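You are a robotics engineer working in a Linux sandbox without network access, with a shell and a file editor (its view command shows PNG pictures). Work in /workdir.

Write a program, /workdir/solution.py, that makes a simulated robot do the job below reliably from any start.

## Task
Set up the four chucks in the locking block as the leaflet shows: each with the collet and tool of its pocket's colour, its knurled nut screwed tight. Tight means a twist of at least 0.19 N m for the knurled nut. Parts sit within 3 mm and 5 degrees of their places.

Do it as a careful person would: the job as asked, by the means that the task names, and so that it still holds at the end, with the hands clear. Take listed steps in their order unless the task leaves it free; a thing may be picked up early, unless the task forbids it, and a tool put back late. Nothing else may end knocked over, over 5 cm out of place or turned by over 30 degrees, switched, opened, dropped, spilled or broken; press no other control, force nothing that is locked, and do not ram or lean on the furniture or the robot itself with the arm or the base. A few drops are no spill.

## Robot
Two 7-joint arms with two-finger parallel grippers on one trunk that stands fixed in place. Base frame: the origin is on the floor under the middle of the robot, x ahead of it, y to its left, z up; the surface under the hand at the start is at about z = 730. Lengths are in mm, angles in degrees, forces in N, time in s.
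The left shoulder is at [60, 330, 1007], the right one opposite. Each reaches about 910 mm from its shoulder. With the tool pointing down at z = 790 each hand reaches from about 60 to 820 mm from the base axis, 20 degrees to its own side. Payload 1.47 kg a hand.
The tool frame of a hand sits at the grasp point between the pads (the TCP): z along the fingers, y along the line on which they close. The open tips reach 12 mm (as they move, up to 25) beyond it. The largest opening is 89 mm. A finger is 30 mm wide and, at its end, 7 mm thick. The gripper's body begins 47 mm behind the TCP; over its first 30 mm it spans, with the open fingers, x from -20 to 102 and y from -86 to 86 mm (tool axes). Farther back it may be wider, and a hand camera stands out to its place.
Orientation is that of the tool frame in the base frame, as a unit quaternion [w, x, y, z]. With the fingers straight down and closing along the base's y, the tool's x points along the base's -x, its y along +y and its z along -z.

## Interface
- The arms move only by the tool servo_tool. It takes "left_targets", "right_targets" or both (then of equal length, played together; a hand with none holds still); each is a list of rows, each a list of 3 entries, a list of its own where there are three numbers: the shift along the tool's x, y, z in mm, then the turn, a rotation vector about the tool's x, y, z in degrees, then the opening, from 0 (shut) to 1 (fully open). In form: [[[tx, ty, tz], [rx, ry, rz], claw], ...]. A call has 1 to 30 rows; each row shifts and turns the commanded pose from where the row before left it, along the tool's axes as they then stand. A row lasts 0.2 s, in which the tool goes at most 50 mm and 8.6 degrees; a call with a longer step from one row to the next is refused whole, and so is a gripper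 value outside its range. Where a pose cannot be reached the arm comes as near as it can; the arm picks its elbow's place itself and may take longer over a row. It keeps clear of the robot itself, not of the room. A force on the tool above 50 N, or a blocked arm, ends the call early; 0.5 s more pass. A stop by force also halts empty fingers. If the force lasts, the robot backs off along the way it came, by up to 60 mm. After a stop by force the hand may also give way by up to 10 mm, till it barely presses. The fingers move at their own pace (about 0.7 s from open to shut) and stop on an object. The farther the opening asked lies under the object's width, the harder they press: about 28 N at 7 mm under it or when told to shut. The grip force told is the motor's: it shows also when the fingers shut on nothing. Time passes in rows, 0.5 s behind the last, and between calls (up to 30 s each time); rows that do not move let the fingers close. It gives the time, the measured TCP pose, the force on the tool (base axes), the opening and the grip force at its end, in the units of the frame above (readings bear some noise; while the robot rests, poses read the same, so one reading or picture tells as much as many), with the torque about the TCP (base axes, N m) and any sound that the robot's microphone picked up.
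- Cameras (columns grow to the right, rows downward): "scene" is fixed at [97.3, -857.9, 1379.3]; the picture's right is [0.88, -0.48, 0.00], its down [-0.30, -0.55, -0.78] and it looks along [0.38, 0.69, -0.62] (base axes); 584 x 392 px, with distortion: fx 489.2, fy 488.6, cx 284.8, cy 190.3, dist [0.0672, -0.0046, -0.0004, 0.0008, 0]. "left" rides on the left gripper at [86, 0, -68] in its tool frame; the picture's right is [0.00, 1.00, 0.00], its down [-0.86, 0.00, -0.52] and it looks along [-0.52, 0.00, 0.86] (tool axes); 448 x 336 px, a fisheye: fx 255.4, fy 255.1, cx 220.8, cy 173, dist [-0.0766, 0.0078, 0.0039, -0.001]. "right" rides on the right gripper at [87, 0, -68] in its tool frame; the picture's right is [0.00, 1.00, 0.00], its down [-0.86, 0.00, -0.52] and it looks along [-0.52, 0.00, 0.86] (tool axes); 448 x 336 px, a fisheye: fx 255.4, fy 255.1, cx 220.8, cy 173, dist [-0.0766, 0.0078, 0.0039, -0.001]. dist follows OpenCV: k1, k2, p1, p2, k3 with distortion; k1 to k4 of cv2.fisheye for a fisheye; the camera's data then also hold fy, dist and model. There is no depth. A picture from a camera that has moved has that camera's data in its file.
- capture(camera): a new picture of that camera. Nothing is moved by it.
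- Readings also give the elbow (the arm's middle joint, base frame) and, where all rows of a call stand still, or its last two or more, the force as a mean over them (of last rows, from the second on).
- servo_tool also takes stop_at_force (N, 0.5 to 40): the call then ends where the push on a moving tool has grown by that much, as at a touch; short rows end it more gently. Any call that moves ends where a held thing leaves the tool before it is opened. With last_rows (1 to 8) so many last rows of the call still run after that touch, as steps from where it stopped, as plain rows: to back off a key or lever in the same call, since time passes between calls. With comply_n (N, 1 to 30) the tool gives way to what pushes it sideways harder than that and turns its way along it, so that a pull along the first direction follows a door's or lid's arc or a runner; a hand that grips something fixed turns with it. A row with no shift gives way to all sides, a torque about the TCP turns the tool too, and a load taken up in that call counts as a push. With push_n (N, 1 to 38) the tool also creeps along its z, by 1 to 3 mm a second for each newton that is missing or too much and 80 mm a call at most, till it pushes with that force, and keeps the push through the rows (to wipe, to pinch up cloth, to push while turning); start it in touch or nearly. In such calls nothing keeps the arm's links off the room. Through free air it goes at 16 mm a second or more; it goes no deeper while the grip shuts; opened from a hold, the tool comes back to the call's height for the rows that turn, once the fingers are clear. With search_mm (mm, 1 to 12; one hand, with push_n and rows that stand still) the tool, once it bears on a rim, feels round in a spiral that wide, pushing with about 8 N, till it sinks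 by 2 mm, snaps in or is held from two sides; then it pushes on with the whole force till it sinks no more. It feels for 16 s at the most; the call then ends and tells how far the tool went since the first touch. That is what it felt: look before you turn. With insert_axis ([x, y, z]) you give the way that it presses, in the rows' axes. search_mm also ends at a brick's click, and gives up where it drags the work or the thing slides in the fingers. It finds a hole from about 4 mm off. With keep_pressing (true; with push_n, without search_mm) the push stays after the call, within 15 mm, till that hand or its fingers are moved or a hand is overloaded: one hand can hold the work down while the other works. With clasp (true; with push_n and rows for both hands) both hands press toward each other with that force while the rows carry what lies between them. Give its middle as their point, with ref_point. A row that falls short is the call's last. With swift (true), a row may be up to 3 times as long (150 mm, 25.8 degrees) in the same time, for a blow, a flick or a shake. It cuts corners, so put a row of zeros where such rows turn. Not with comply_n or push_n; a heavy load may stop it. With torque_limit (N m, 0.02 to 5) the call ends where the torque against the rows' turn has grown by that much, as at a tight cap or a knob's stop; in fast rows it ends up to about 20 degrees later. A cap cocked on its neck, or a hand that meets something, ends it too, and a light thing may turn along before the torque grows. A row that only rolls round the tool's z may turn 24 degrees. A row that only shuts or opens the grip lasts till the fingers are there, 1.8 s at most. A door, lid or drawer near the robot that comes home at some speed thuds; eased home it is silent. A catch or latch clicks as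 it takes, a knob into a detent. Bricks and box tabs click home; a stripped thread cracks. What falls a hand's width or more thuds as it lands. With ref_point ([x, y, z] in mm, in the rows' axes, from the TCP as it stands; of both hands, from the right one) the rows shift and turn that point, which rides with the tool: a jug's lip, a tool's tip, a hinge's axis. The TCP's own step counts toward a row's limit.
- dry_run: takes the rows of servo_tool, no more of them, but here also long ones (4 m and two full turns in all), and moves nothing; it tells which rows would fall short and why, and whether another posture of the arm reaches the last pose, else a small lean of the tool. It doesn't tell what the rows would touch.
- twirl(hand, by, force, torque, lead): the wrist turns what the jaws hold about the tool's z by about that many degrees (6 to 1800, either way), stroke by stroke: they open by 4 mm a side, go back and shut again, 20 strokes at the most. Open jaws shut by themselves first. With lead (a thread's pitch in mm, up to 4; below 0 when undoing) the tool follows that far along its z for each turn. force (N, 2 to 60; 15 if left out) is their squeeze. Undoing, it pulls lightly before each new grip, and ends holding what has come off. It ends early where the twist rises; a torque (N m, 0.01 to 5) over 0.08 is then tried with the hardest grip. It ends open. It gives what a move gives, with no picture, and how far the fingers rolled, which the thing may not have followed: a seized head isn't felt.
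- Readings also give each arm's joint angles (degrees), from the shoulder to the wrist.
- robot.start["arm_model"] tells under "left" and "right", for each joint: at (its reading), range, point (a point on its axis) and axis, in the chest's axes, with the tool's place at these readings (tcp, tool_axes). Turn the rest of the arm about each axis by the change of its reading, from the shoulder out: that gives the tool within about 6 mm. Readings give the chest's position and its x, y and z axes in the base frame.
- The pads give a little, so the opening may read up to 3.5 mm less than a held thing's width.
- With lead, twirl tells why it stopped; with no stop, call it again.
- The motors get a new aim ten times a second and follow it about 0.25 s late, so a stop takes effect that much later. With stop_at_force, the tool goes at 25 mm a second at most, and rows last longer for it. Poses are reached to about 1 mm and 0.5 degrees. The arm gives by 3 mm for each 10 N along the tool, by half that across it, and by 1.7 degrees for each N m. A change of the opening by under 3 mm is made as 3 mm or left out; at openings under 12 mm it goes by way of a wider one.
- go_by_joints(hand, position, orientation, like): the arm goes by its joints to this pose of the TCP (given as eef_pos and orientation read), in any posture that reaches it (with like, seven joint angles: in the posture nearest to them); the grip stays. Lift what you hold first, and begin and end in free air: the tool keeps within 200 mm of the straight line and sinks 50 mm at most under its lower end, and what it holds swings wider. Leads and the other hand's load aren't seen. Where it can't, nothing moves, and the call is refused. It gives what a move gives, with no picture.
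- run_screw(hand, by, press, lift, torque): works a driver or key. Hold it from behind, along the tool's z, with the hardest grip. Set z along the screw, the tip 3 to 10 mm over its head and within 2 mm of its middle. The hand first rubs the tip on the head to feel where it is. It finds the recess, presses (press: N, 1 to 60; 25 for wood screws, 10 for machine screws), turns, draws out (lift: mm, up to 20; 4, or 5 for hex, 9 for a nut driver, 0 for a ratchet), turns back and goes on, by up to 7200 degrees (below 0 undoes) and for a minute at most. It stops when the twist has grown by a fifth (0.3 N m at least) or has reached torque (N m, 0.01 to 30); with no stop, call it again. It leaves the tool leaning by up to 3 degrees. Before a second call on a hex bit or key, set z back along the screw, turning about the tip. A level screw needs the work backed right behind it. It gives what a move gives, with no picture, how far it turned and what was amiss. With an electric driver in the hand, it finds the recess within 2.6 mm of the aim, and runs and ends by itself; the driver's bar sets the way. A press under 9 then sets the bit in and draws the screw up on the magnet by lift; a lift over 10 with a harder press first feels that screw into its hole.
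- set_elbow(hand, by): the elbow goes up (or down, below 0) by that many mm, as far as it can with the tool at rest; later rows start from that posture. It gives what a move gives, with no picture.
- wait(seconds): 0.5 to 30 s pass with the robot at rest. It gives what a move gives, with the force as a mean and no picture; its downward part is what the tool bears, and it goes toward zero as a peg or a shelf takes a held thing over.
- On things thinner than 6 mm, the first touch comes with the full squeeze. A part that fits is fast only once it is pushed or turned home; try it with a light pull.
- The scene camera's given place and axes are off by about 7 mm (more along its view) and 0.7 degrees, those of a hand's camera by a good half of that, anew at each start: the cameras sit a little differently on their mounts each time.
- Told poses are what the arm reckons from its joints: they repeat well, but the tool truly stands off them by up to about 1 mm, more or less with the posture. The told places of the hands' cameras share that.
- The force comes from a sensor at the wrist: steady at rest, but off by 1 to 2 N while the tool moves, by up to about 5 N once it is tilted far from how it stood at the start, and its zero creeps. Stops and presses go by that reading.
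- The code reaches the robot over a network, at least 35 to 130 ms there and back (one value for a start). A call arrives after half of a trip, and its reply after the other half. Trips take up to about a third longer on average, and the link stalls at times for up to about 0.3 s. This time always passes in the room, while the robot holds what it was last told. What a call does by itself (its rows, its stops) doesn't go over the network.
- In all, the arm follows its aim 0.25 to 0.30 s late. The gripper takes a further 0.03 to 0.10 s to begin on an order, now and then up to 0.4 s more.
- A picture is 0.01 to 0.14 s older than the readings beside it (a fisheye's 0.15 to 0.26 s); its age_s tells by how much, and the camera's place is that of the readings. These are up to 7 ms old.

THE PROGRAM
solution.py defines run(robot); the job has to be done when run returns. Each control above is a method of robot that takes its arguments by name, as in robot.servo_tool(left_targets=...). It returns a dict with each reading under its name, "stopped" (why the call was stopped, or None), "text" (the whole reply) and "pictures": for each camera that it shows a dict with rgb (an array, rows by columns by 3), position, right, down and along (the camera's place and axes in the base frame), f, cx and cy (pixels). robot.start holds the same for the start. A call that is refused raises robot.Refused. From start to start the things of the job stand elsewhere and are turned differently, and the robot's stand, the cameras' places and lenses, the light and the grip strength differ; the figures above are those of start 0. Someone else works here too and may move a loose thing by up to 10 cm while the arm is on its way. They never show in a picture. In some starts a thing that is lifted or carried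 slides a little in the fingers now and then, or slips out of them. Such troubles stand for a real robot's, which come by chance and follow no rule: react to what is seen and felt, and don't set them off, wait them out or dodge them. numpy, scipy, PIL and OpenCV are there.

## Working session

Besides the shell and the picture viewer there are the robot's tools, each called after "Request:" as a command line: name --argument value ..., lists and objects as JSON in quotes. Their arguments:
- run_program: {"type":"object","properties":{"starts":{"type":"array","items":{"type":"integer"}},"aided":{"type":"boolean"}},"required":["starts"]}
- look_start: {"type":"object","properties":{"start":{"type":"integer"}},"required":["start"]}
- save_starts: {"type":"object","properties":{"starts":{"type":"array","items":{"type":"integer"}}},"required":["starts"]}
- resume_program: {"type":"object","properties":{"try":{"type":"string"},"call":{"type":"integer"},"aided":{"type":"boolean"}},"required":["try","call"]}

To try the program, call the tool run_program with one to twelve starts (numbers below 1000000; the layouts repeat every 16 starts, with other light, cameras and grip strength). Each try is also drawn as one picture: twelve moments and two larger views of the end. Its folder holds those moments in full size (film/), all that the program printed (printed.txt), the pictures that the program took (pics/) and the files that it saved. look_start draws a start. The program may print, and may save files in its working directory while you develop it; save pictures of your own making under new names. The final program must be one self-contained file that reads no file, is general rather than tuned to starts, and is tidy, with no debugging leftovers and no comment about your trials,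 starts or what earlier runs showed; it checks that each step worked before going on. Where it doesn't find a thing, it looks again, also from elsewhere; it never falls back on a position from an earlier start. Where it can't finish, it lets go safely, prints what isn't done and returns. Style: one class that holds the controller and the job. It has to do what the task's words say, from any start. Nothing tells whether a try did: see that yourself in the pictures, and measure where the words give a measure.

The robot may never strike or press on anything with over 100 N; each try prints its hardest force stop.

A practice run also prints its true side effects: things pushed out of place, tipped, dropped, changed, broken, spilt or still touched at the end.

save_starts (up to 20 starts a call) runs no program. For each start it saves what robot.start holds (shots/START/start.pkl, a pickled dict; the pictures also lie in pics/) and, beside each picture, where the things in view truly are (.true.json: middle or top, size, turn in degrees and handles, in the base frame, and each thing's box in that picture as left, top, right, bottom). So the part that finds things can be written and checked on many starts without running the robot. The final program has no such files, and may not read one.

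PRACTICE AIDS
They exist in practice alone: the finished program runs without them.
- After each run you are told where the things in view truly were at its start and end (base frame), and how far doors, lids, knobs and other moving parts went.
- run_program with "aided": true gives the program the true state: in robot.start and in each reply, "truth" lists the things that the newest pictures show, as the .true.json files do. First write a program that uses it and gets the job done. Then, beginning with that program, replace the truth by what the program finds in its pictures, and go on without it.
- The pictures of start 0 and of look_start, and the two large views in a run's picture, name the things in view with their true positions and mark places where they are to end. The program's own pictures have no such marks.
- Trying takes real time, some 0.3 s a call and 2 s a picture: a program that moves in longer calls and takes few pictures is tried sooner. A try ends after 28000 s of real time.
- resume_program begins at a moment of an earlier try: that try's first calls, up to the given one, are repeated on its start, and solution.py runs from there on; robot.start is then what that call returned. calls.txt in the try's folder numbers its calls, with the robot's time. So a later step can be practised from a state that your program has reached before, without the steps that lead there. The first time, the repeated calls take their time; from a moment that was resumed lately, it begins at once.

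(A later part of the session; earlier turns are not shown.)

View /workdir/dev/t.png

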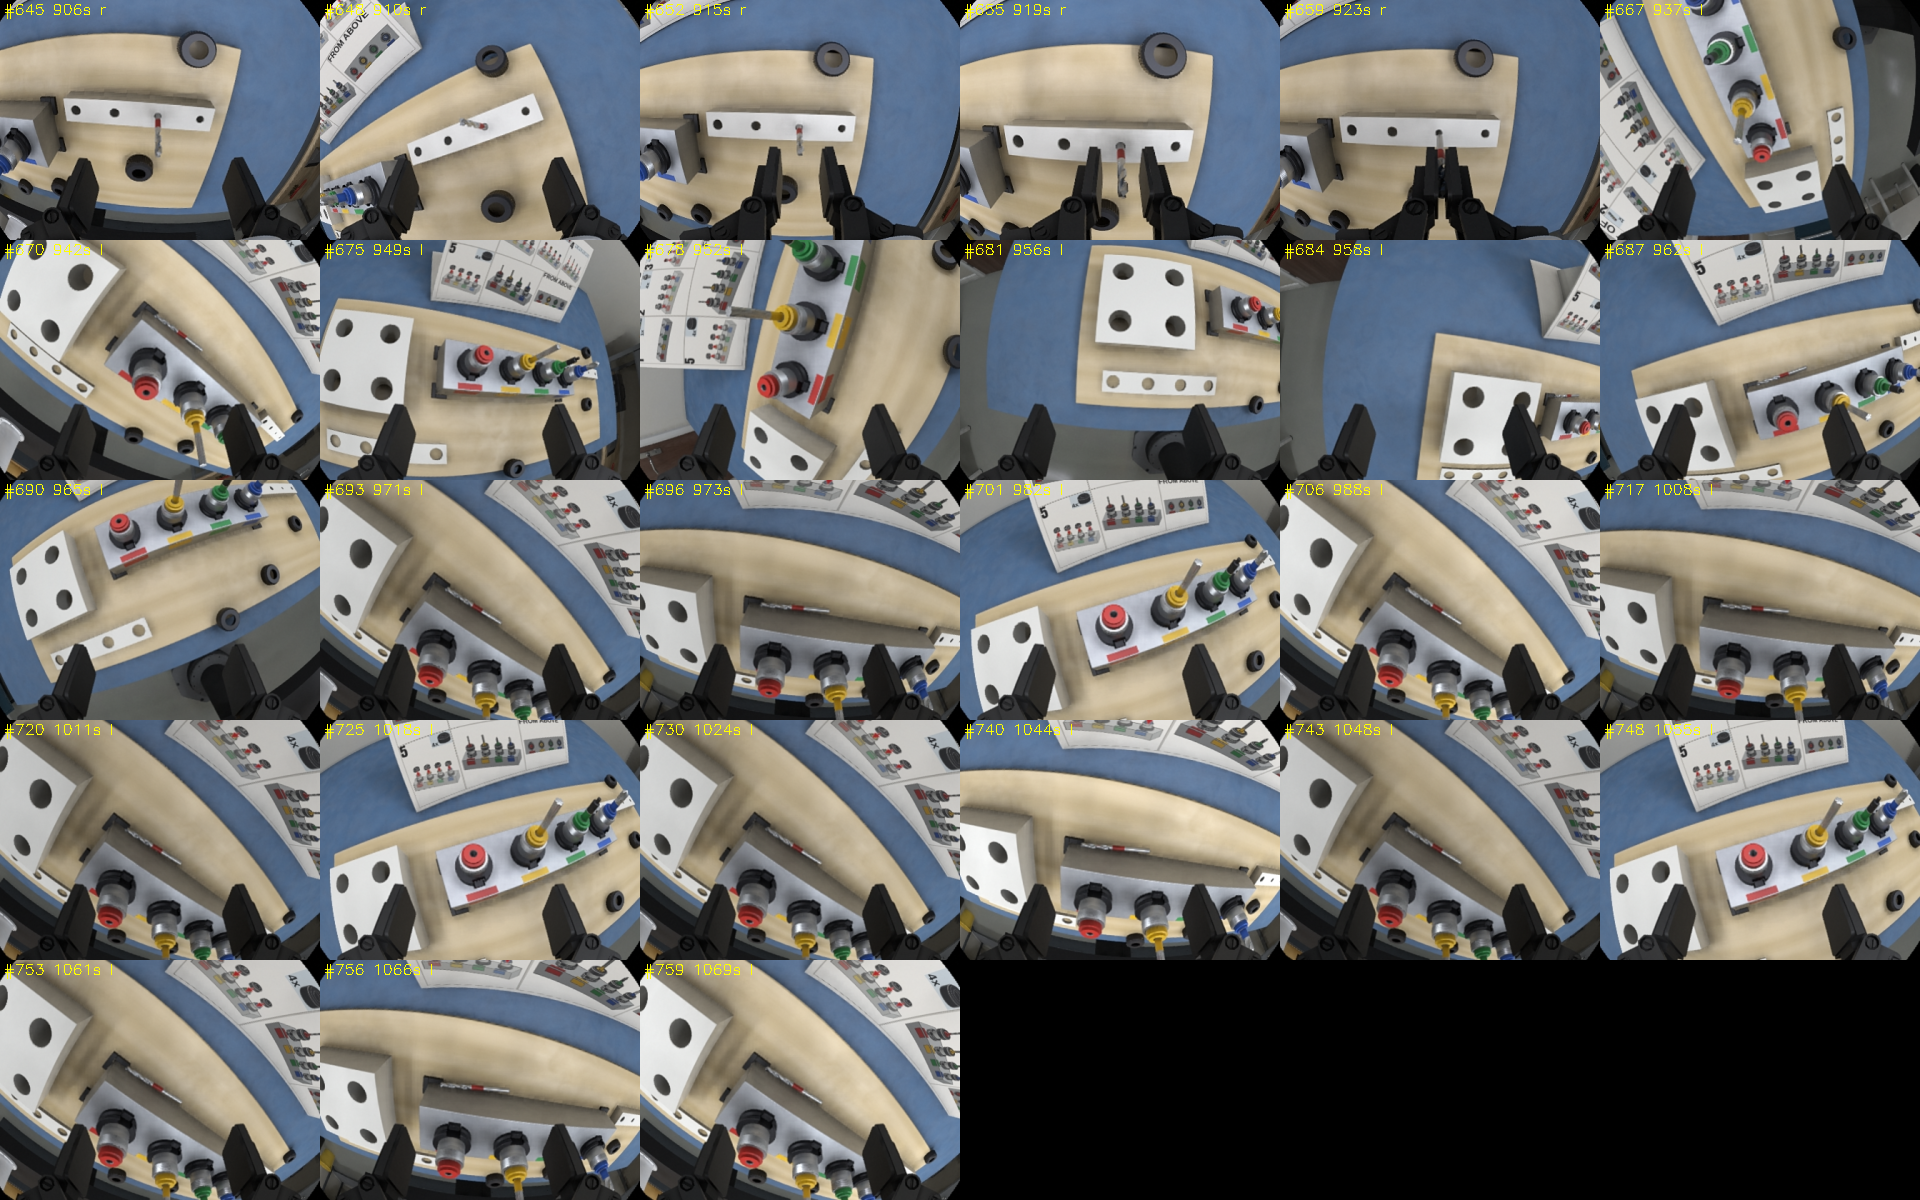

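```bash
cd /workdir; ls; ls dev; cat src/make.sh; wc -l src/*.py; cat src/dev_tail.py
```

```text
__pycache__
dev
pics
runs
shots
solution.py
src
src_v1
src_v2
start0
__pycache__
after.txt
b1.py
b2.py
b3.py
b4.py
before.txt
c1.py
c2.py
c3.py
cal0.pkl
cal16.pkl
cam.py
det0.pkl
det1.pkl
det10.pkl
det11.pkl
det12.pkl
det13.pkl
det14.pkl
det15.pkl
det2.pkl
det3.pkl
det4.pkl
det5.pkl
det6.pkl
det7.pkl
det8.pkl
det9.pkl
ds.py
e1.py
e2.py
e3.py
e4.py
e5.py
e6.py
e7.py
e8.py
e9.py
ed.py
fit.py
g1.py
g2.py
h1.py
h2.py
h3.py
h4.py
holds.pkl
k1.py
kin.py
lint.py
m1.py
m2.py
mk.sh
mkck.py
mo.py
mont.py
n1.py
n2.py
n3.py
n4.py
n5.py
n6.py
o0.txt
o1.txt
odd.py
p.py
rv.py
s1.py
s2.py
s3.py
s4.py
shape.py
sheet0.png
sheet1.png
sheet2.png
sheet3.png
slip.off
sol.py
t.png
t1.py
t2.png
t2.py
t3.py
t3b.py
t4.py
t5.py
t6.py
t7.py
t8.py
t9.py
tints.pkl
truth.py
w1.py
w2.py
w3.py
x1.py
x2.py
x3.py
xlib.py
xp.sh
#!/bin/bash
# make.sh: build dev/sol.py;  make.sh dev: solution.py with logging;  make.sh go: clean solution.py
cd /workdir/src && cat s[0-9]*.py > /workdir/dev/sol.py && python -m py_compile /workdir/dev/sol.py || exit 1
if [ "$1" = go ]; then grep -v 'self\.log(\|self\.checkpoint(' /workdir/dev/sol.py > /workdir/solution.py; fi
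if [ "$1" = dev ]; then cat /workdir/dev/sol.py dev_tail.py > /workdir/solution.py; fi
   101 src/dev_tail.py
   110 src/s0_head.py
   208 src/s1_geom.py
   270 src/s2_see.py
   223 src/s3_fine.py
   185 src/s3_plan.py
   215 src/s4_class.py
   251 src/s5_move.py
   539 src/s6_job.py
  2102 total


# ======================= development only =======================
import pickle as _pk, time as _tm, os as _os, traceback as _tb
np.set_printoptions(suppress=True, linewidth=220, precision=1)
_LOG = open('log.txt', 'w')
import builtins as _b
def print(*a, file=None, flush=None):
    _b.print(*a, file=_LOG, flush=True)
    if file is None: _b.print(*a)
_TN = {'twist drill': 0, 'reamer': 1, 'edge finder': 2, 'spot drill': 3}
def _model(n):
    if n == 'collet chuck': return ('chuck', None)
    if n == 'knurled nut': return ('nut', None)
    if n in _TN: return ('tool', _TN[n])
    if n.endswith(' collet'): return ('collet', COLOURS.index(n.split()[0]))
def centre_of(part): return carried(part.pose, UP * length_of(part.model) / 2)
class Dev(ChuckSetter):
    n = 0; last = None
    def call(self, control, **a):
        r = ChuckSetter.call(self, control, **a)
        self.n += 1
        for h in SIDES:
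            if a.get('hand') == h or h + '_targets' in a: self.last = h
        if r.get('stopped') and 'as much as was asked' not in r['stopped']: print('   #%d STOP %s: %s' % (self.n, control, r['stopped'][:150]))
        for k in r:
            if 'sound' in k or 'heard' in k: print('   #%d %s %s' % (self.n, k, r[k]))
        return r
    slipped = (); rnd = None
    def sweep(self, hand, ground, goal, joints):
        f = '/workdir/dev/slip.txt'
        if self.load and _os.path.exists(f) and not getattr(self.load, 'drawn', False):
            self.load.drawn = True; P = eval(open(f).read()); kind = self.load.part.model[0]
            if self.rnd is None: self.rnd = np.random.default_rng(int(self.site['left'][1, 3] * 1000) % 9973 + P.get('seed', 0))
            if self.slipped.count(kind) < P.get('most', 2) and self.rnd.random() < P.get(kind, 0):
                self.slipped += (kind,); q = self.joints(hand); q = q + (joints - q) * self.rnd.uniform(0.15, 1) ** 2
                ChuckSetter.sweep(self, hand, ground, self.arm_room(hand, ground, q[None])[0][0], q)
                print('SLIP', kind, centre_of(moved(self.load.part, self.tool(hand) @ self.load.hold)), file=_LOG)
                self.opening[hand] = self.width(hand) + 14
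                self.servo(hand, [(self.rnd.normal(size=3) * (12, 12, 0), self.rnd.normal(size=3) * 2)] * 2); self.set_fingers(hand, 0.0)
                raise RuntimeError('simulated slip')
        ChuckSetter.sweep(self, hand, ground, goal, joints)
    def snap(self, hand):
        v = ChuckSetter.snap(self, hand); self.lastpic = (self.n, hand); return v
    def true(self, p):
        T = self.state.get('truth')
        if T is None: return None
        T = T['things'] if isinstance(T, dict) else T
        c = carried(self.site[self.last or 'left'], centre_of(p))
        C = [t for t in T if _model(t['name']) == p.model]
        return min(C, key=lambda t: np.linalg.norm(c - t['centre'])) if C else None
    def err(self, p):
        t = self.true(p); S = self.site[self.last or 'left']; tilt = angle_between(p.pose[:3, 2], UP)
        if t is None: return 'at %s tilt %.0f' % (centre_of(p), tilt)
        W = S @ p.pose; s = 'err %s tilt %.1f/%s' % (carried(S, centre_of(p)) - t['centre'], tilt, t['tilt'])
        if p.model[0] == 'chuck': s += ' spin %.1f' % ((np.degrees(np.arctan2(W[1, 0], W[0, 0])) - t['yaw']) % 180 - 90)
        return s
    def log(self, tag, part, *a):
        h = self.last; s = ''; f = lambda v: ' '.join('%.2f' % x if x < 2 else '%.0f' % x for x in v)
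        if part is None:
            print('#%d t%.0f %s' % (self.n, self.state['time_s'], tag), *[x.round(1 if tag != 'noway' else 3).tolist() if isinstance(x, np.ndarray) else x for x in a], file=_LOG); return
        if tag in ('track', 'hold', 'check'):
            d = inverse(self.tool(h))[:3, :3] @ (patch_of(a[0]) - patch_of(part))
            s = 'mv %s rot %s %s %s' % (d, turn_between(self.tool(h), a[0].pose @ inverse(part.pose) @ self.tool(h)), self.err(a[0]), f(a[1:]))
        elif tag == 'plan':
            m = a[0]; s = 'at %s tilt %.0f %s cost %.0f slant %d open %d -> %s %s' % (centre_of(part), angle_between(part.pose[:3, 2], UP), m.hand, m.cost, m.grip.slant, m.opening, m.seat.pose[:3, 3], m.seat.final)
        elif tag == 'shut': s = 'w %.1f g %.0f' % (self.width(h), self.state[h + '_grip_force'])
        elif tag in ('seen', 'found'): s = '%s %s %s' % (centre_of(part).round(), self.err(part), f(a))
        else: s = ' '.join('%.1f' % x if isinstance(x, float) else str(x) for x in a)
        print('#%d t%.0f %s %s: %s' % (self.n, self.state['time_s'], tag, name_of(part), s), file=self.logfile(), flush=True)
        if tag in ('track', 'hold', 'check', 'seen', 'found'):
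            fit = a[0] if tag in ('track', 'hold', 'check') else part
            self.rec.append(dict(tag=tag, pic=self.lastpic, model=part.model, before=part.pose.copy(), after=fit.pose.copy(), true=self.true(fit), width=self.width(h), values=a[fit is not part:],
                                 others=[Record(**vars(p)) for p in self.others(part)], slots=part.slots_known, pivot=self.load and self.load.grip.pivot))
    def succeeds(self, step, *a):
        def f():
            try: step(*a)
            except (ValueError, LookupError, cv2.error): print('BUG', _tb.format_exc()[-900:]); raise
        return ChuckSetter.succeeds(self, f)
    def logfile(self): return _LOG
    def checkpoint(self, tag):
        d = {k: v for k, v in vars(self).items() if k not in ('robot', 'state', 'rec', 'survey')}; d['state'] = {k: v for k, v in self.state.items() if k != 'pictures'}
        _pk.dump(d, open('ck_%s.pkl' % tag, 'wb')); print('== checkpoint', tag, 'call', self.n, 'cpu %.0f' % _tm.process_time(), file=_LOG)
    def survey(self):
        ChuckSetter.survey(self)
        print('site', {h: s[:3, 3] for h, s in self.site.items()}, self.camera_error, 'leaflet', self.leaflet[:2, 3], 'missing', self.missing(), file=_LOG)
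    def advance(self, part):
        self.checkpoint('%04d' % self.n)
        ChuckSetter.advance(self, part)
    def tighten(self, pocket):
        self.checkpoint('%04d' % self.n)
        ChuckSetter.tighten(self, pocket)
def run(robot):
    R = '/workdir/dev/resume.txt'; t0 = _tm.time()
    if _os.path.exists(R) and robot.start['time_s'] > 0:
        J = Dev.__new__(Dev); vars(J).update(_pk.load(open(open(R).read().strip(), 'rb'))); J.robot = robot; J.state.update(robot.start); J.survey = lambda: None
    else: J = Dev(robot)
    J.rec = []
    try: J.run()
    except Exception: print(_tb.format_exc()[-1200:])
    J.checkpoint('end'); _pk.dump(J.rec, open('rec.pkl', 'wb')); print('real %.0f s' % (_tm.time() - t0))
```

```bash
cd /workdir; cat src/s0_head.py src/s6_job.py
```

```text
"""Set up four collet chucks in the locking block: chucks, collets, tools, then nuts.

Lengths are in mm and angles in degrees. A pose is a 4 x 4 matrix. Unless said otherwise it is given in
the site frame, whose origin lies on the board under the middle of the block, with y along the block.
A part's own frame has its origin at the end that goes in first, z along its axis and, for a chuck,
x through the two slots of its flange.
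"""
from functools import lru_cache
from itertools import product
from types import SimpleNamespace as Record

import cv2
import numpy as np
from scipy import ndimage
from scipy.optimize import least_squares
from scipy.spatial.transform import Rotation

cv2.setNumThreads(1)

SIDES = {'left': 1, 'right': -1}
FULL_OPENING = 88.8
UP = np.array([0.0, 0.0, 1.0])

RED, YELLOW, GREEN, BLUE, BLACK, STEEL, TABLE, WOOD, WHITE, GREY, FLANK, UNKNOWN = range(12)
COLOURS = ('red', 'yellow', 'green', 'blue')

# The fixtures on the board: x range, y range, top, and what the top and the sides look like.
TABLE_TOP, BLOCK_TOP, STAND_TOP = -12.0, 54.0, 51.5
BOARD = (-190, 130, -400, 400, 0.0, WOOD, WOOD)
BLOCK = (-40, 40, -155, 155, BLOCK_TOP, GREY, FLANK)
STAND = (-84, 69, 211, 364, STAND_TOP, WHITE, FLANK)
STRIP = (-163, -127, 137, 353, 7.5, WHITE, FLANK)
RACK = (24, 56, -371, -189, 24.0, WHITE, FLANK)
POCKETS = [(0.0, 112.5 - 75 * k) for k in range(4)]
RACK_HOLES = [(40.0, y) for y in (-305, -355, -255, -205)]
STAND_HOLES = list(product((-50.0, 35.0), (245.0, 330.0)))
STRIP_HOLES = [(-145.0, 155.0 + 60 * k) for k in range(4)]
KEYS = [(x - 3.8, x + 3.8, y - 7.3, y + 7.3, BLOCK_TOP + 5, BLACK, BLACK)
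        for x in (-21.3, 21.3) for _, y in POCKETS]
CLAMPS = [(x - 13, x + 13, y - 13, y + 13, 10.0, BLACK, BLACK) for x in (-34, 34) for y in (-150, 150)]
FIXTURES = [BOARD, BLOCK, STAND, STRIP, RACK] + KEYS + CLAMPS
TABLE_EDGES = ((-240, -630), (500, 630))
LEAFLET = Record(width=420.0, length=304.0, lean=30.0)

# Outlines of the parts, round from the lower end: radius, height, and the look from there to the next.
OUTLINES = {
    ('chuck', None): ((0, 0, STEEL), (8.5, 0, STEEL), (16.2, 48.4, BLACK), (22.8, 48.6, BLACK), (22.9, 64.2, BLACK),
                      (16.1, 64.7, STEEL), (15.2, 92.5, STEEL), (12.8, 92.5, UNKNOWN), (9.8, 69, UNKNOWN),
                      (0, 69, UNKNOWN)),
    ('nut', None): ((16.5, 0, BLACK), (19.5, 0, BLACK), (20.7, 1.5, BLACK), (21, 17.1, BLACK), (18.2, 22.4, BLACK),
                    (10.3, 22.4, BLACK), (11.8, 18.5, BLACK), (15.5, 12, BLACK), (16.5, 0, BLACK)),
    **{('collet', c): ((r, 0, STEEL), (9, 0, STEEL), (12.3, 22.8, c), (12.5, 30.2, c), (9.9, 30.2, c), (9.9, 34.4, c),
                       (r + 0.25, 33.8, UNKNOWN), (r, 0, UNKNOWN)) for c, r in enumerate((3, 4, 5, 6))},
    **{('tool', c): ((0, 0, STEEL), (r, 0, STEEL), (r, 36, c), (r, 52, STEEL), (r, end - point, STEEL), (0, end, STEEL))
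       for c, r, end, point in ((RED, 3, 92, 2), (YELLOW, 4, 94, 1), (BLUE, 6, 82, 6))},
    ('tool', GREEN): ((0, 0, STEEL), (5, 0, STEEL), (5, 36, GREEN), (5, 52, BLACK), (5, 70, BLACK), (2, 71, BLACK),
                      (2, 78, BLACK), (0, 78, BLACK)),
}
SLOT_HALF_WIDTH, SLOT_FLOOR = 8.2, ((16.2, 48.4, BLACK), (16.1, 64.7, BLACK))

# How each material shows in a picture: the middle and the spread of its tints (see tints).
TINTS = (
    (RED, (-0.6, 0.63, -0.14), (0.35, 0.2, 0.08)), (YELLOW, (-0.35, 0.1, 0.6), (0.33, 0.045, 0.2)),
    (GREEN, (-0.62, -0.55, 0.2), (0.33, 0.17, 0.09)), (BLUE, (-0.6, -0.3, -0.63), (0.33, 0.1, 0.11)),
    (BLACK, (-1.4, -0.01, -0.06), (0.33, 0.03, 0.06)), (BLACK, (-1.3, -0.06, -0.17), (0.33, 0.025, 0.04)),
    (BLACK, (-0.92, -0.095, -0.235), (0.25, 0.022, 0.025)),
    (STEEL, (-0.5, -0.01, -0.03), (0.18, 0.025, 0.04)), (STEEL, (-0.45, -0.057, -0.136), (0.27, 0.025, 0.04)),
    (STEEL, (-0.25, -0.1, -0.21), (0.36, 0.022, 0.03)), (STEEL, (-0.6, -0.17, -0.28), (0.28, 0.045, 0.05)),
    (TABLE, (-0.43, -0.28, -0.39), (0.12, 0.028, 0.025)), (TABLE, (-0.75, -0.24, -0.34), (0.2, 0.04, 0.04)),
    (WOOD, (-0.03, 0.0, 0.0), (0.14, 0.012, 0.025)), (WOOD, (-0.5, 0.012, 0.02), (0.22, 0.018, 0.03)),
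    (WHITE, (0.2, -0.08, -0.176), (0.14, 0.014, 0.02)), (GREY, (0.1, -0.1, -0.227), (0.17, 0.014, 0.02)),
    (FLANK, (-0.45, -0.026, -0.073), (0.2, 0.022, 0.04)),
)
SHADES = np.array([-0.6, -0.35, -0.6, -0.6, -1.3, -0.6, -0.45, -0.1, 0.1, 0.0, -0.45, -0.45])
FULL_EVIDENCE = 25
# The shares of a part's contour that must have an edge on them for it to be still there, and to be newly found.
PRESENT_SHARE, SURE_SHARE = 0.28, 0.36
# Each part is sought by its most telling patch: the patch's height along the part's axis.
PATCH_HEIGHT = {'chuck': 56.0, 'collet': 29.0, 'tool': 44.0, 'nut': 11.0}
# For each kind, in the leaflet's order: how far it may swing in the fingers, the height of its lower end once seated,
# the push that it gets, and, counted from the seat, where a try begins, where it is home, where it can no longer
# fall out, and where it may be let go.
KINDS = {
    'chuck': Record(swing=96, seat=6.0, push=10.0, mouth=9.0, home=2.5, caught=9.0, drop=0.0),
    'collet': Record(swing=24, seat=76.0, push=4.0, mouth=16.0, home=13.0, caught=13.0, drop=12.0),
    'tool': Record(swing=16, seat=76.0, push=4.0, mouth=36.5, home=22.0, caught=22.0, drop=8.0),
    'nut': Record(swing=24, seat=93.0, push=5.0, mouth=8.0, home=2.5, caught=2.5, drop=0.5),
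}
# Where each kind may be held: the stretch for the pads, the heights to aim at, how far the fingertips reach past the
# aim, the height about which it then swings, a cost, and a further cost for a part that lies and would swing there.
HANDLES = {
    'chuck': (Record(zone=(66, 92), aims=(80, 85), depths=(3, 6, 11), pivot=82, cost=0, droop=80),
              Record(zone=(49, 64), aims=(56,), depths=(11, 16), pivot=56, cost=5, droop=0),
              Record(zone=(40, 48), aims=(29, 31, 33, 35, 37, 39), depths=(3, 6, 11), pivot=44, cost=60, droop=0)),
    'collet': (Record(zone=(24, 30), aims=(28.5, 32, 25), depths=(3, 6, 11), pivot=27, cost=0, droop=0),),
    'tool': (Record(zone=(46, 70), aims=(62,), depths=(3, 6, 11), pivot=66, cost=0, droop=0),
             Record(zone=(2, 36), aims=(38, 16), depths=(3, 6, 11), pivot=27, cost=25, droop=0)),
    'nut': (Record(zone=(3, 17), aims=(14, 11), depths=(3, 6, 11), pivot=12, cost=0, droop=0),),
}
# Where a part that catches is tried next: shifts toward and across the camera, and a turn about its axis.
SHIFTED_TRIES = [(x, y, 0) for x, y in ((0, 0), (-1.5, 0), (1.5, 0), (0, 1.4), (0, -1.4), (-3, 0), (3, 0), (-1.7, 1.5),
                                        (1.7, -1.5), (-1.7, -1.5), (1.7, 1.5), (-4.5, 0), (4.5, 0))]
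TURNED_TRIES = [(0, 0, turn) for turn in (0, 3, -3, 6, -6, 9, -9)]
THREAD_LEAD, NUT_TRAVEL, NUT_TWIST = 1.5, 5.0, 0.3
# The tool's height as each spell of turning begins, and the lowest at which the palm stays over the tools' tips.
TWIRL_HEIGHTS, TWIRL_FLOOR = (130, 127, 127, 127, 127, 127), 125
# The gripper's body, its camera and the wrist, as boxes in the tool frame.
BODY_BOXES = [((-20, -55, -80), (20, 55, -47)), ((66, -23, -95), (106, 23, -50)), ((-39, -60, -150), (39, 60, -77)),
              ((30, -14, -165), (98, 14, -92)), ((-46, -46, -290), (46, 46, -150))]
MAP_CORNER, MAP_SHAPE, MAP_CELL = np.array([-420, -760]), (500, 760), 2.0

    # ------------------------------------------------------------------------------------------ planning

    def reach_costs(self, hand, ground, goals):
        """For many tool poses: what it costs the arm to be there and to rise from there, infinite if it can't."""
        joints, reached = self.postures(hand, goals)
        reached &= self.arm_room(hand, ground, joints)[1] > 0
        if reached.any():
            reached[reached] = self.postures(hand, raised(goals[reached], 110), joints[reached])[1]
        return np.where(reached, strain(joints), np.inf)

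    def taking_costs(self, ground, grasps, width):
        """For many grasps: what it costs to have the hand there, and the opening to come with."""
        askew, cost = np.abs(grasps[:, 2, 1]), np.full(len(grasps), np.inf)
        able = (askew < 0.3) & (grasps[:, 2, 2] < -0.35)
        if able.any():
            room = hand_room(ground, grasps[able], (width, width + 9))
            # Thin things are pinched with the fingertips right down on what they lie on.
            least = np.where((width < 15) & (grasps[able, 2, 2] < -0.98), -2.5, 1)
            cost[able] = np.where(room > least, 3 * np.maximum(2 - room, 0), np.inf)
        if np.isinf(cost).all():
            return cost, None
        roomy = hand_room(ground, grasps, (width + 20,)) > 2
        crowded = room_over(ground.wide, grasps, finger_points(round(width + 9))) < 4
        return cost + 4 * ~roomy + 4 * crowded + 20 * askew + 12 * (1 + grasps[:, 2, 2]), width + np.where(roomy, 20, 9)

    def misgivings(self, hand, grasps):
        """For many grasps: a cost for being like one that has failed."""
        cost = np.zeros(len(grasps))
        for failed in self.failures:
            near = np.linalg.norm((grasps - failed.grasp)[:, :3, 3], axis=1) < 30
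            cost += near * (12 * (turn_angles(grasps, failed.grasp) < 35) + 4 * (hand == failed.hand))
        return cost

    def plan(self, part, seats, most_slant=105):
        """The best way to take a part to one of some seats, or None."""
        ground, reach, best = terrain(self.leaflet, self.others(part)), {}, Record(cost=np.inf)
        # The turns about the part's axis begin with the one at which the fingers close along a level line.
        turns = turns_about_z(0 if is_standing(part) else np.degrees(np.arctan2(part.pose[2, 1], part.pose[2, 0])))
        apart = np.subtract.outer(np.arange(24), np.arange(24))

        def reaching(key, goals):
            if key not in reach:
                reach[key] = self.reach_costs(key[0], ground, goals)
            return reach[key]

        for grip in grips(part.model):
            base = grip.cost + grip.droop * np.hypot(*part.pose[:2, 2])
            if base >= best.cost or abs(grip.slant) > most_slant or not seats:
                continue
            grasps = part.pose @ turns @ grip.frame
            taking, openings = self.taking_costs(ground, grasps, grip.width)
            for hand, (k, seat) in product(SIDES, enumerate(seats)) if np.isfinite(taking).any() else ():
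                cost = base + taking + reaching((hand, grip.slant), grasps) + self.misgivings(hand, grasps)
                cost += 3 * (hand in self.parked)
                if cost.min() + seat.cost >= best.cost:
                    continue
                places = seat.pose @ turns @ grip.frame
                giving = letting_go(ground, grip.width, seat, places)[0]
                if np.isfinite(giving).any():
                    cost = cost[:, None] + giving + reaching((hand, grip.slant, k), places)
                    cost += np.where(apart % 12 * seat.keyed, np.inf, np.abs((apart + 12) % 24 - 12) / 8)
                    i, j = np.unravel_index(cost.argmin(), cost.shape)
                    if cost[i, j] < best.cost:
                        best = Record(cost=cost[i, j], hand=hand, part=part, seat=seat, grip=grip, grasp=grasps[i],
                                      opening=openings[i])
        return best if np.isfinite(best.cost) else None

    def placing(self, seats):
        """The best of some seats for the held part as it now lies in the fingers, with its pose there, or None."""
        load, ground, best = self.load, self.ground(), Record(cost=np.inf)
        for seat in seats:
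            goals = seat.pose @ turns_about_z()[::12 if seat.keyed else 1]
            places = goals @ inverse(load.hold)
            cost, drop = letting_go(ground, load.grip.width, seat, places, slack=3.0)
            cost += self.reach_costs(load.hand, ground, places) + turn_angles(places, self.tool(load.hand)) / 120
            if cost.min() < best.cost:
                best = Record(cost=cost.min(), seat=seat, goal=goals[cost.argmin()], drop=drop[cost.argmin()])
        return best if np.isfinite(best.cost) else None

    def final_seats(self, part):
        """The places in the block that are ready for a part."""
        kind, colour = part.model
        return [Record(pose=pose((x, y, KINDS[kind].seat)), pocket=k, final=True, keyed=kind == 'chuck',
                       drop=KINDS[kind].drop, cost=0.0)
                for k, (x, y) in enumerate(POCKETS)
                if len(self.stacks[k]) == list(KINDS).index(kind) and colour in (None, k)]

    def free_spots(self, part):
        """Open places on the board, apart from where a part is."""
        height = terrain(self.leaflet, self.others(part)).far
        return [spot for spot in grid((-100, -135), (80, 0, -80, -160, -240, -320), [0])
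                if height[map_cells(spot)] < 1 and np.linalg.norm((spot - patch_of(part))[:2]) > 30]

    def standing_seats(self, part):
        """Free places where a part can be stood upright, to be taken anew."""
        kind, height = part.model[0], terrain(self.leaflet, self.others(part)).wide
        holes = {'chuck': [(x, y, STAND_TOP - 48.4, STAND_TOP) for x, y in STAND_HOLES]
                 + [(x, y, KINDS['chuck'].seat + 5, BLOCK_TOP + 5) for x, y in POCKETS],
                 'tool': [(*RACK_HOLES[part.model[1] or 0], 0, RACK[4])]}
        if kind not in holes:
            return [spare_seat(pose(spot)) for spot in self.free_spots(part)]
        return [spare_seat(pose(hole[:3]), 18.0 * (kind == 'chuck')) for hole in np.array(holes[kind], float)
                if height[map_cells(hole)] <= hole[3] + 1 and np.linalg.norm(hole[:3] - part.pose[:3, 3]) > 20]

    def lying_seats(self, part):
        """Open places where a part can be laid on its side; with its top toward the robot it is easiest to take."""
        radius, middle = width_of(part.model) / 2, UP * length_of(part.model) / 2
        return [spare_seat(pose(spot + radius * UP, yaw * UP) @ turned('y', 90) @ pose(-middle), 4.0, cost)
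                for spot in self.free_spots(part)[::-2] for yaw, cost in ((180, 0), (90, 8), (270, 8), (0, 16))]

    def inverted_seats(self, part):
        """Open places for a short part that stands on its head and has no room to be turned over where it is."""
        if part.pose[2, 2] > -0.7 or part.model[0] not in ('nut', 'collet') or patch_of(part)[0] < -90:
            return []
        return [spare_seat(pose(spot + length_of(part.model) * UP, (0, 180, 0))) for spot in self.free_spots(part)]

    def plan_for(self, part):
        """The best next move for a part: to its seat or to a spare place, or that of a part in its way."""
        finals = self.final_seats(part)
        direct = self.plan(part, finals, {'chuck': 60, 'nut': 15}.get(part.model[0], 105))
        if direct and (direct.cost < 45 or part.model[0] == 'tool'):
            return direct
        spares = self.standing_seats(part)
        while move := self.plan(part, spares):
            kept, part.pose = part.pose, move.seat.pose
< truncated lines 237-345 >
...ew), [view], trust=0.8)
        self.log('hold', load.part, fit, polish(fit, [view], np.full(6, 0.01), reaches=(2,))[1])
        slid = part_gap(fit, load.part) > 4 or np.linalg.norm(turn_between(fit.pose, load.part.pose)) > 12
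        load.part.pose, load.hold = fit.pose, inverse(view.tool) @ fit.pose
        return view, slid

    # ------------------------------------------------------------------------------------------ placing

    def seat_shift(self, seat, view):
        """By how much a view shows a seat to lie off where the arm reckons it to be."""
        if seat.final and self.stacks[seat.pocket]:
            base = self.stacks[seat.pocket][:2][-1]
            stage(view, self.others(base))
            return (polish(base, [view], (1, 1, 0, 0, 0, 0), reaches=(3, 2, 1.5))[0].pose - base.pose)[:3, 3]
        stage(view, self.parts)
        contour = fixture_contour()
        rows, columns, _ = pixels_in_sight(view, contour[:, :3])
        shown = view.depth[rows, columns] > np.linalg.norm(contour[:, :3] - view.eye[:3, 3], axis=1) - 8
        near = np.linalg.norm((contour[:, :3] - seat.pose[:3, 3])[:, :2], axis=1) < 100
        points, *edges = matched_edges(view, contour[shown & near], 3)
        shift = least_squares(lambda shift: np.append(edge_misses(view, points + (*shift, 0), *edges), shift),
                              np.zeros(2), loss='cauchy', f_scale=0.6).x
        return np.append(shift, 0)

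    def hover(self, seats):
        """Carry the held part over the best of some seats; gives the placing, put right by a look from there."""
        load = self.load
        for _ in range(3):
            place = self.placing(seats)
            if place is None:
                raise RuntimeError('the hand cannot place the %s as it holds it' % name_of(load.part))
            place.above = 12 - room_over(self.ground().wide, place.goal[None], skin_of(load.part.model, 4.0))[0]
            self.travel(load.hand, raised(place.goal, place.above) @ inverse(load.hold))
            view, slid = self.check_load()
            if not slid:
                shift = self.seat_shift(place.seat, view)
                self.log('shift', load.part, shift)
                place.goal = pose(shift) @ place.goal
                return place
        raise RuntimeError('the %s keeps sliding in the fingers' % name_of(load.part))

    def insert(self, place):
        """Lower the held part into its seat, trying round about where it catches; gives how far short it stays."""
        load = self.load
        hand, kind = load.hand, KINDS[load.part.model[0]]

        def tool_at(goal, height):
            return raised(goal, height) @ inverse(load.hold)

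        def shortfall():
            return (self.tool(hand) @ load.hold - place.goal)[2, 3]

        mouth = kind.mouth if place.seat.final else place.above - 9
        self.line_up(hand, tool_at(place.goal, place.above), 0.8)
        if self.lower(hand, tool_at(place.goal, mouth), kind.push, 4.0):
            if place.seat.keyed or shortfall() > mouth + 20:
                return shortfall()
            mouth = shortfall() + 3
        across = unit(self.tool(hand)[:3, 1] * (1, 1, 0))
        tries = TURNED_TRIES if place.seat.keyed else SHIFTED_TRIES
        for x, y, turn in tries if place.seat.final or mouth > 15 else tries[:1]:
            goal = pose(x * np.cross(across, -UP) + y * across) @ place.goal @ turned('z', turn)
            if shortfall() < mouth - 1:
                self.require_free(self.glide(hand, raised(self.tool(hand), mouth - shortfall())))
            self.line_up(hand, tool_at(goal, mouth))
            self.lower(hand, tool_at(goal, place.drop or -3), kind.push, 1.5)
            self.call('wait', seconds=0.5)
            self.log('down', load.part, (x, y, turn), shortfall())
            if shortfall() > self.leeway(place, kind.home) and not (x or y or turn) and self.check_load()[1]:
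                break
            if shortfall() < self.leeway(place, kind.home) or not self.holds_load():
                break
        return shortfall()

    @staticmethod
    def leeway(place, limit):
        """How far short of a seat a part may stay."""
        if place.seat.final:
            return max(limit, place.drop + 2)
        return max(min(limit, place.above - 20), place.drop + 5)

    def put(self, seats):
        """Bring the held part to one of some seats and let it go there; gives that seat."""
        hand, part = self.load.hand, self.load.part
        for _ in range(2):
            place = self.hover(seats)
            short = self.insert(place)
            askew = angle_between((self.tool(hand) @ self.load.hold)[:3, 2], place.goal[:3, 2])
            if short < self.leeway(place, KINDS[part.model[0]].caught) and askew < 12 and self.holds_load():
                self.let_go()
                part.pose = place.goal
                return place.seat
            self.require_free(self.glide(hand, raised(self.tool(hand), max(place.above - short, 15)), 10.0))
            self.check_load()
        raise RuntimeError('the %s does not go into its place' % name_of(part))

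    def let_go(self):
        load, self.load = self.load, None
        load.part.pose = self.tool(load.hand) @ load.hold
        self.set_fingers(load.hand, load.grip.width + 9)

    def withdraw(self, hand):
        """Raise a hand till it is clear of all under it."""
        rise = 15 - hand_room(self.ground(), self.tool(hand)[None], (0, self.width(hand)))[0]
        if rise > 0:
            self.require_free(self.glide(hand, raised(self.tool(hand), max(rise, 30)), 10.0))

    def sits_right(self, part, hand):
        """Whether a look from where the hand is shows a part at the place and height where it should be."""
        view = self.read(self.snap(hand))
        stage(view, self.others(part))
        fit, share = polish(part, [view], (0.4, 0.4, 3, 1, 1, 1), reaches=(6, 4, 3, 2))
        score, sight = support(fit, [view])
        self.log('check', part, fit, share, score, sight)
        return part_gap(fit, part) < 3.2 and share > PRESENT_SHARE and sight > 50 and score > 0.05 * sight

    def stack_up(self, part, seat):
        part.pose, part.seated = seat.pose, True
        self.stacks[seat.pocket].append(part)

    def tighten(self, pocket):
        """Screw a nut down till its twist is reached, and see that it has gone down."""
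        nut, ground = self.stacks[pocket][-1], self.ground()
        goals = pose((*POCKETS[pocket], TWIRL_HEIGHTS[0])) @ turns_about_z() @ turned('y', 180)
        costs = {hand: self.reach_costs(hand, ground, goals) + self.misgivings(hand, goals) + 5 * (hand in self.parked)
                 + turn_angles(goals, self.tool(hand)) / 60 for hand in SIDES}
        hand = min(costs, key=lambda hand: costs[hand].min())
        goal = goals[costs[hand].argmin()]
        self.failures.append(Record(hand=hand, grasp=goal))
        self.travel(hand, raised(goal, 80))
        self.set_fingers(hand, width_of(nut.model) + 16)
        shift = pose(self.seat_shift(Record(final=True, pocket=pocket), self.read(self.snap(hand))))
        goal = shift @ goal
        self.line_up(hand, raised(goal, 80), 0.8)
        if self.lower(hand, goal, 5.0, 5.0):
            raise RuntimeError('the fingers met something over the nut')
        for height in TWIRL_HEIGHTS:
            self.line_up(hand, raised(goal, height - goal[2, 3]) @ turned('z', turn_between(goal, self.tool(hand))[2]))
            reply = self.call('twirl', hand=hand, by=360 * (height - TWIRL_FLOOR) / THREAD_LEAD, force=20,
                              torque=NUT_TWIST, lead=THREAD_LEAD)
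            self.log('twirl', nut, reply['stopped'], reply.get('fingers rolled'), self.tool(hand)[2, 3])
            self.opening[hand] = self.width(hand)
            if reply['stopped']:
                break
        nut.pose = shift @ pose((*POCKETS[pocket], KINDS['nut'].seat - NUT_TRAVEL))
        self.withdraw(hand)
        self.tight[pocket] = self.sits_right(nut, hand) and 'rose to the torque' in str(reply['stopped'])

    # ------------------------------------------------------------------------------------------ the job

    def search(self, point=None):
        """Look for the missing parts: first round a point where one was lost, then over the whole table."""
        views = []
        if point is not None:
            views = self.close_views(np.append(point[:2], 50), 4)
            self.review(views)
        for turn, hand in product((0, 90, -90), sorted(SIDES, key=lambda hand: hand in self.parked)):
            if self.missing():
                views += [self.read(view) for view in self.table_views(hand, turn)]
                self.review(views)

    def inspect(self, part):
        """A part as it is seen from close by: the same with its pose put right, one found there anew, or None."""
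        point = patch_of(part)
        views = self.close_views(point, 2, target=part)
        if is_standing(part) and self.confirm(part, views):
            return part
        for count in (4, 6):
            views = self.close_views(point, count, views, part)
            self.review(views, point)
            near = [other for other in self.parts if other.model == part.model and other.sure and not other.seated
                    and np.linalg.norm(patch_of(other) - point) < 25]
            if near or part.model in self.missing():
                break
        return near[0] if near else None

    def advance(self, part):
        """Make one move that brings a part nearer to its seat."""
        part = self.inspect(part)
        if part is None:
            return
        for seat in self.final_seats(part):
            if part_gap(part, moved(part, seat.pose)) < 2.2:
                return self.stack_up(part, seat)
        tried = sum(np.linalg.norm(failed.grasp[:3, 3] - patch_of(part)) < 50 for failed in self.failures)
        move = self.plan_for(part)
        if move is None or (tried % 4 == 3 and self.plan_nudge(part)):
            return self.nudge(part)
        self.log('plan', move.part, move)
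        self.failures.append(move)
        self.take(move)
        seat = self.put(self.final_seats(move.part) if move.seat.final else [move.seat])
        self.withdraw(move.hand)
        if not seat.final or self.sits_right(move.part, move.hand):
            self.failures.pop()
            if seat.final:
                self.stack_up(move.part, seat)

    def stand_aside(self):
        self.put(self.standing_seats(self.load.part))

    def carry_aside(self):
        """Bring the held part, however it lies in the fingers, over a free spot of the board."""
        hand = self.load.hand
        for spot in self.free_spots(self.load.part):
            goal = pose(spot + 120 * UP - (self.tool(hand) @ self.load.hold)[:3, 3]) @ self.tool(hand)
            if self.overhead(hand, raised(goal, -100), -np.inf):
                return self.travel(hand, goal)

    def put_aside(self):
        """Free the hand of its load: stand it in a spare place, or else lower it till it touches and let it go."""
        for way in (self.stand_aside, self.carry_aside):
            if self.load and self.holds_load():
                self.succeeds(way)
        if self.load and self.holds_load():
            self.lower(self.load.hand, raised(self.tool(self.load.hand), -300), 5.0, 5.0)
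            self.let_go()

    def recover(self):
        """After a move that failed: get the hands free and clear, and look for what has left them."""
        lost = self.load
        self.put_aside()
        self.load, point = None, lost and self.tool(lost.hand)[:3, 3]
        for hand in SIDES:
            self.withdraw(hand)
        if lost:
            self.parts = self.others(lost.part)
        if self.jolted and self.leaflet is not None:
            for hand in SIDES:
                self.calibrate(hand, self.site_views(hand), 0.01)
            self.jolted = False
        if lost:
            self.search(point)

    def succeeds(self, step, *arguments):
        """Take a step; if it fails, say why and give False."""
        try:
            step(*arguments)
        except (RuntimeError, ValueError, LookupError, cv2.error, self.robot.Refused) as trouble:
            print('Trouble:', trouble)
            return False
        return True

    def attempt(self, step, *arguments):
        """Take a step, and recover from what goes wrong in it; tells whether nothing did."""
        if self.succeeds(step, *arguments):
            return True
        if not self.succeeds(self.recover):
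            self.succeeds(self.recover)
        return False

    def urgency(self, part, troubles):
        """A key to sort by: first what gave no trouble, lies close to the block, stands upright, is near the hand."""
        patch = patch_of(part)
        return (sum(np.linalg.norm(patch - spot) < 25 for spot in troubles),
                is_standing(part) or abs(patch[0]) > 90 or abs(patch[1]) > 200,
                not is_standing(part), self.nearer_hand(patch) in self.parked)

    def fit_all(self, kind):
        """Seat the four parts of one kind."""
        troubles, sought = [], []
        for _ in range(36):
            if self.missing() and sought.count(self.missing()) < 2:
                sought.append(self.missing())
                self.attempt(self.search)
            ready = [part for part in self.parts
                     if part.model[0] == kind and not part.seated and self.final_seats(part)]
            if not ready:
                return
            part = min(ready, key=lambda part: self.urgency(part, troubles))
            spot = patch_of(part)
            if not self.attempt(self.advance, part):
                troubles.append(spot)

    def tighten_all(self):
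        for _, pocket in product(range(3), range(len(POCKETS))):
            if len(self.stacks[pocket]) == len(KINDS) and not self.tight[pocket]:
                self.attempt(self.tighten, pocket)

    def report(self):
        """Print what isn't done."""
        for colour, stack, tight in zip(COLOURS, self.stacks, self.tight):
            if len(stack) < len(KINDS):
                print('Not done: the %s pocket lacks its %s.' % (colour, ', '.join(list(KINDS)[len(stack):])))
            elif not tight:
                print('Not done: the nut in the %s pocket is not known to be tight.' % colour)
        if all(self.tight):
            print('All four chucks are set up and their nuts are tight.')

    def run(self):
        """Do the whole job, and end with both hands clear of it."""
        if self.attempt(self.survey):
            for kind in KINDS:
                self.checkpoint(kind)
                self.fit_all(kind)
            self.checkpoint('tighten')
            self.tighten_all()
        for hand in SIDES:
            if hand not in self.parked:
                self.attempt(self.park, hand)
        self.report()


def run(robot):
    ChuckSetter(robot).run()
```

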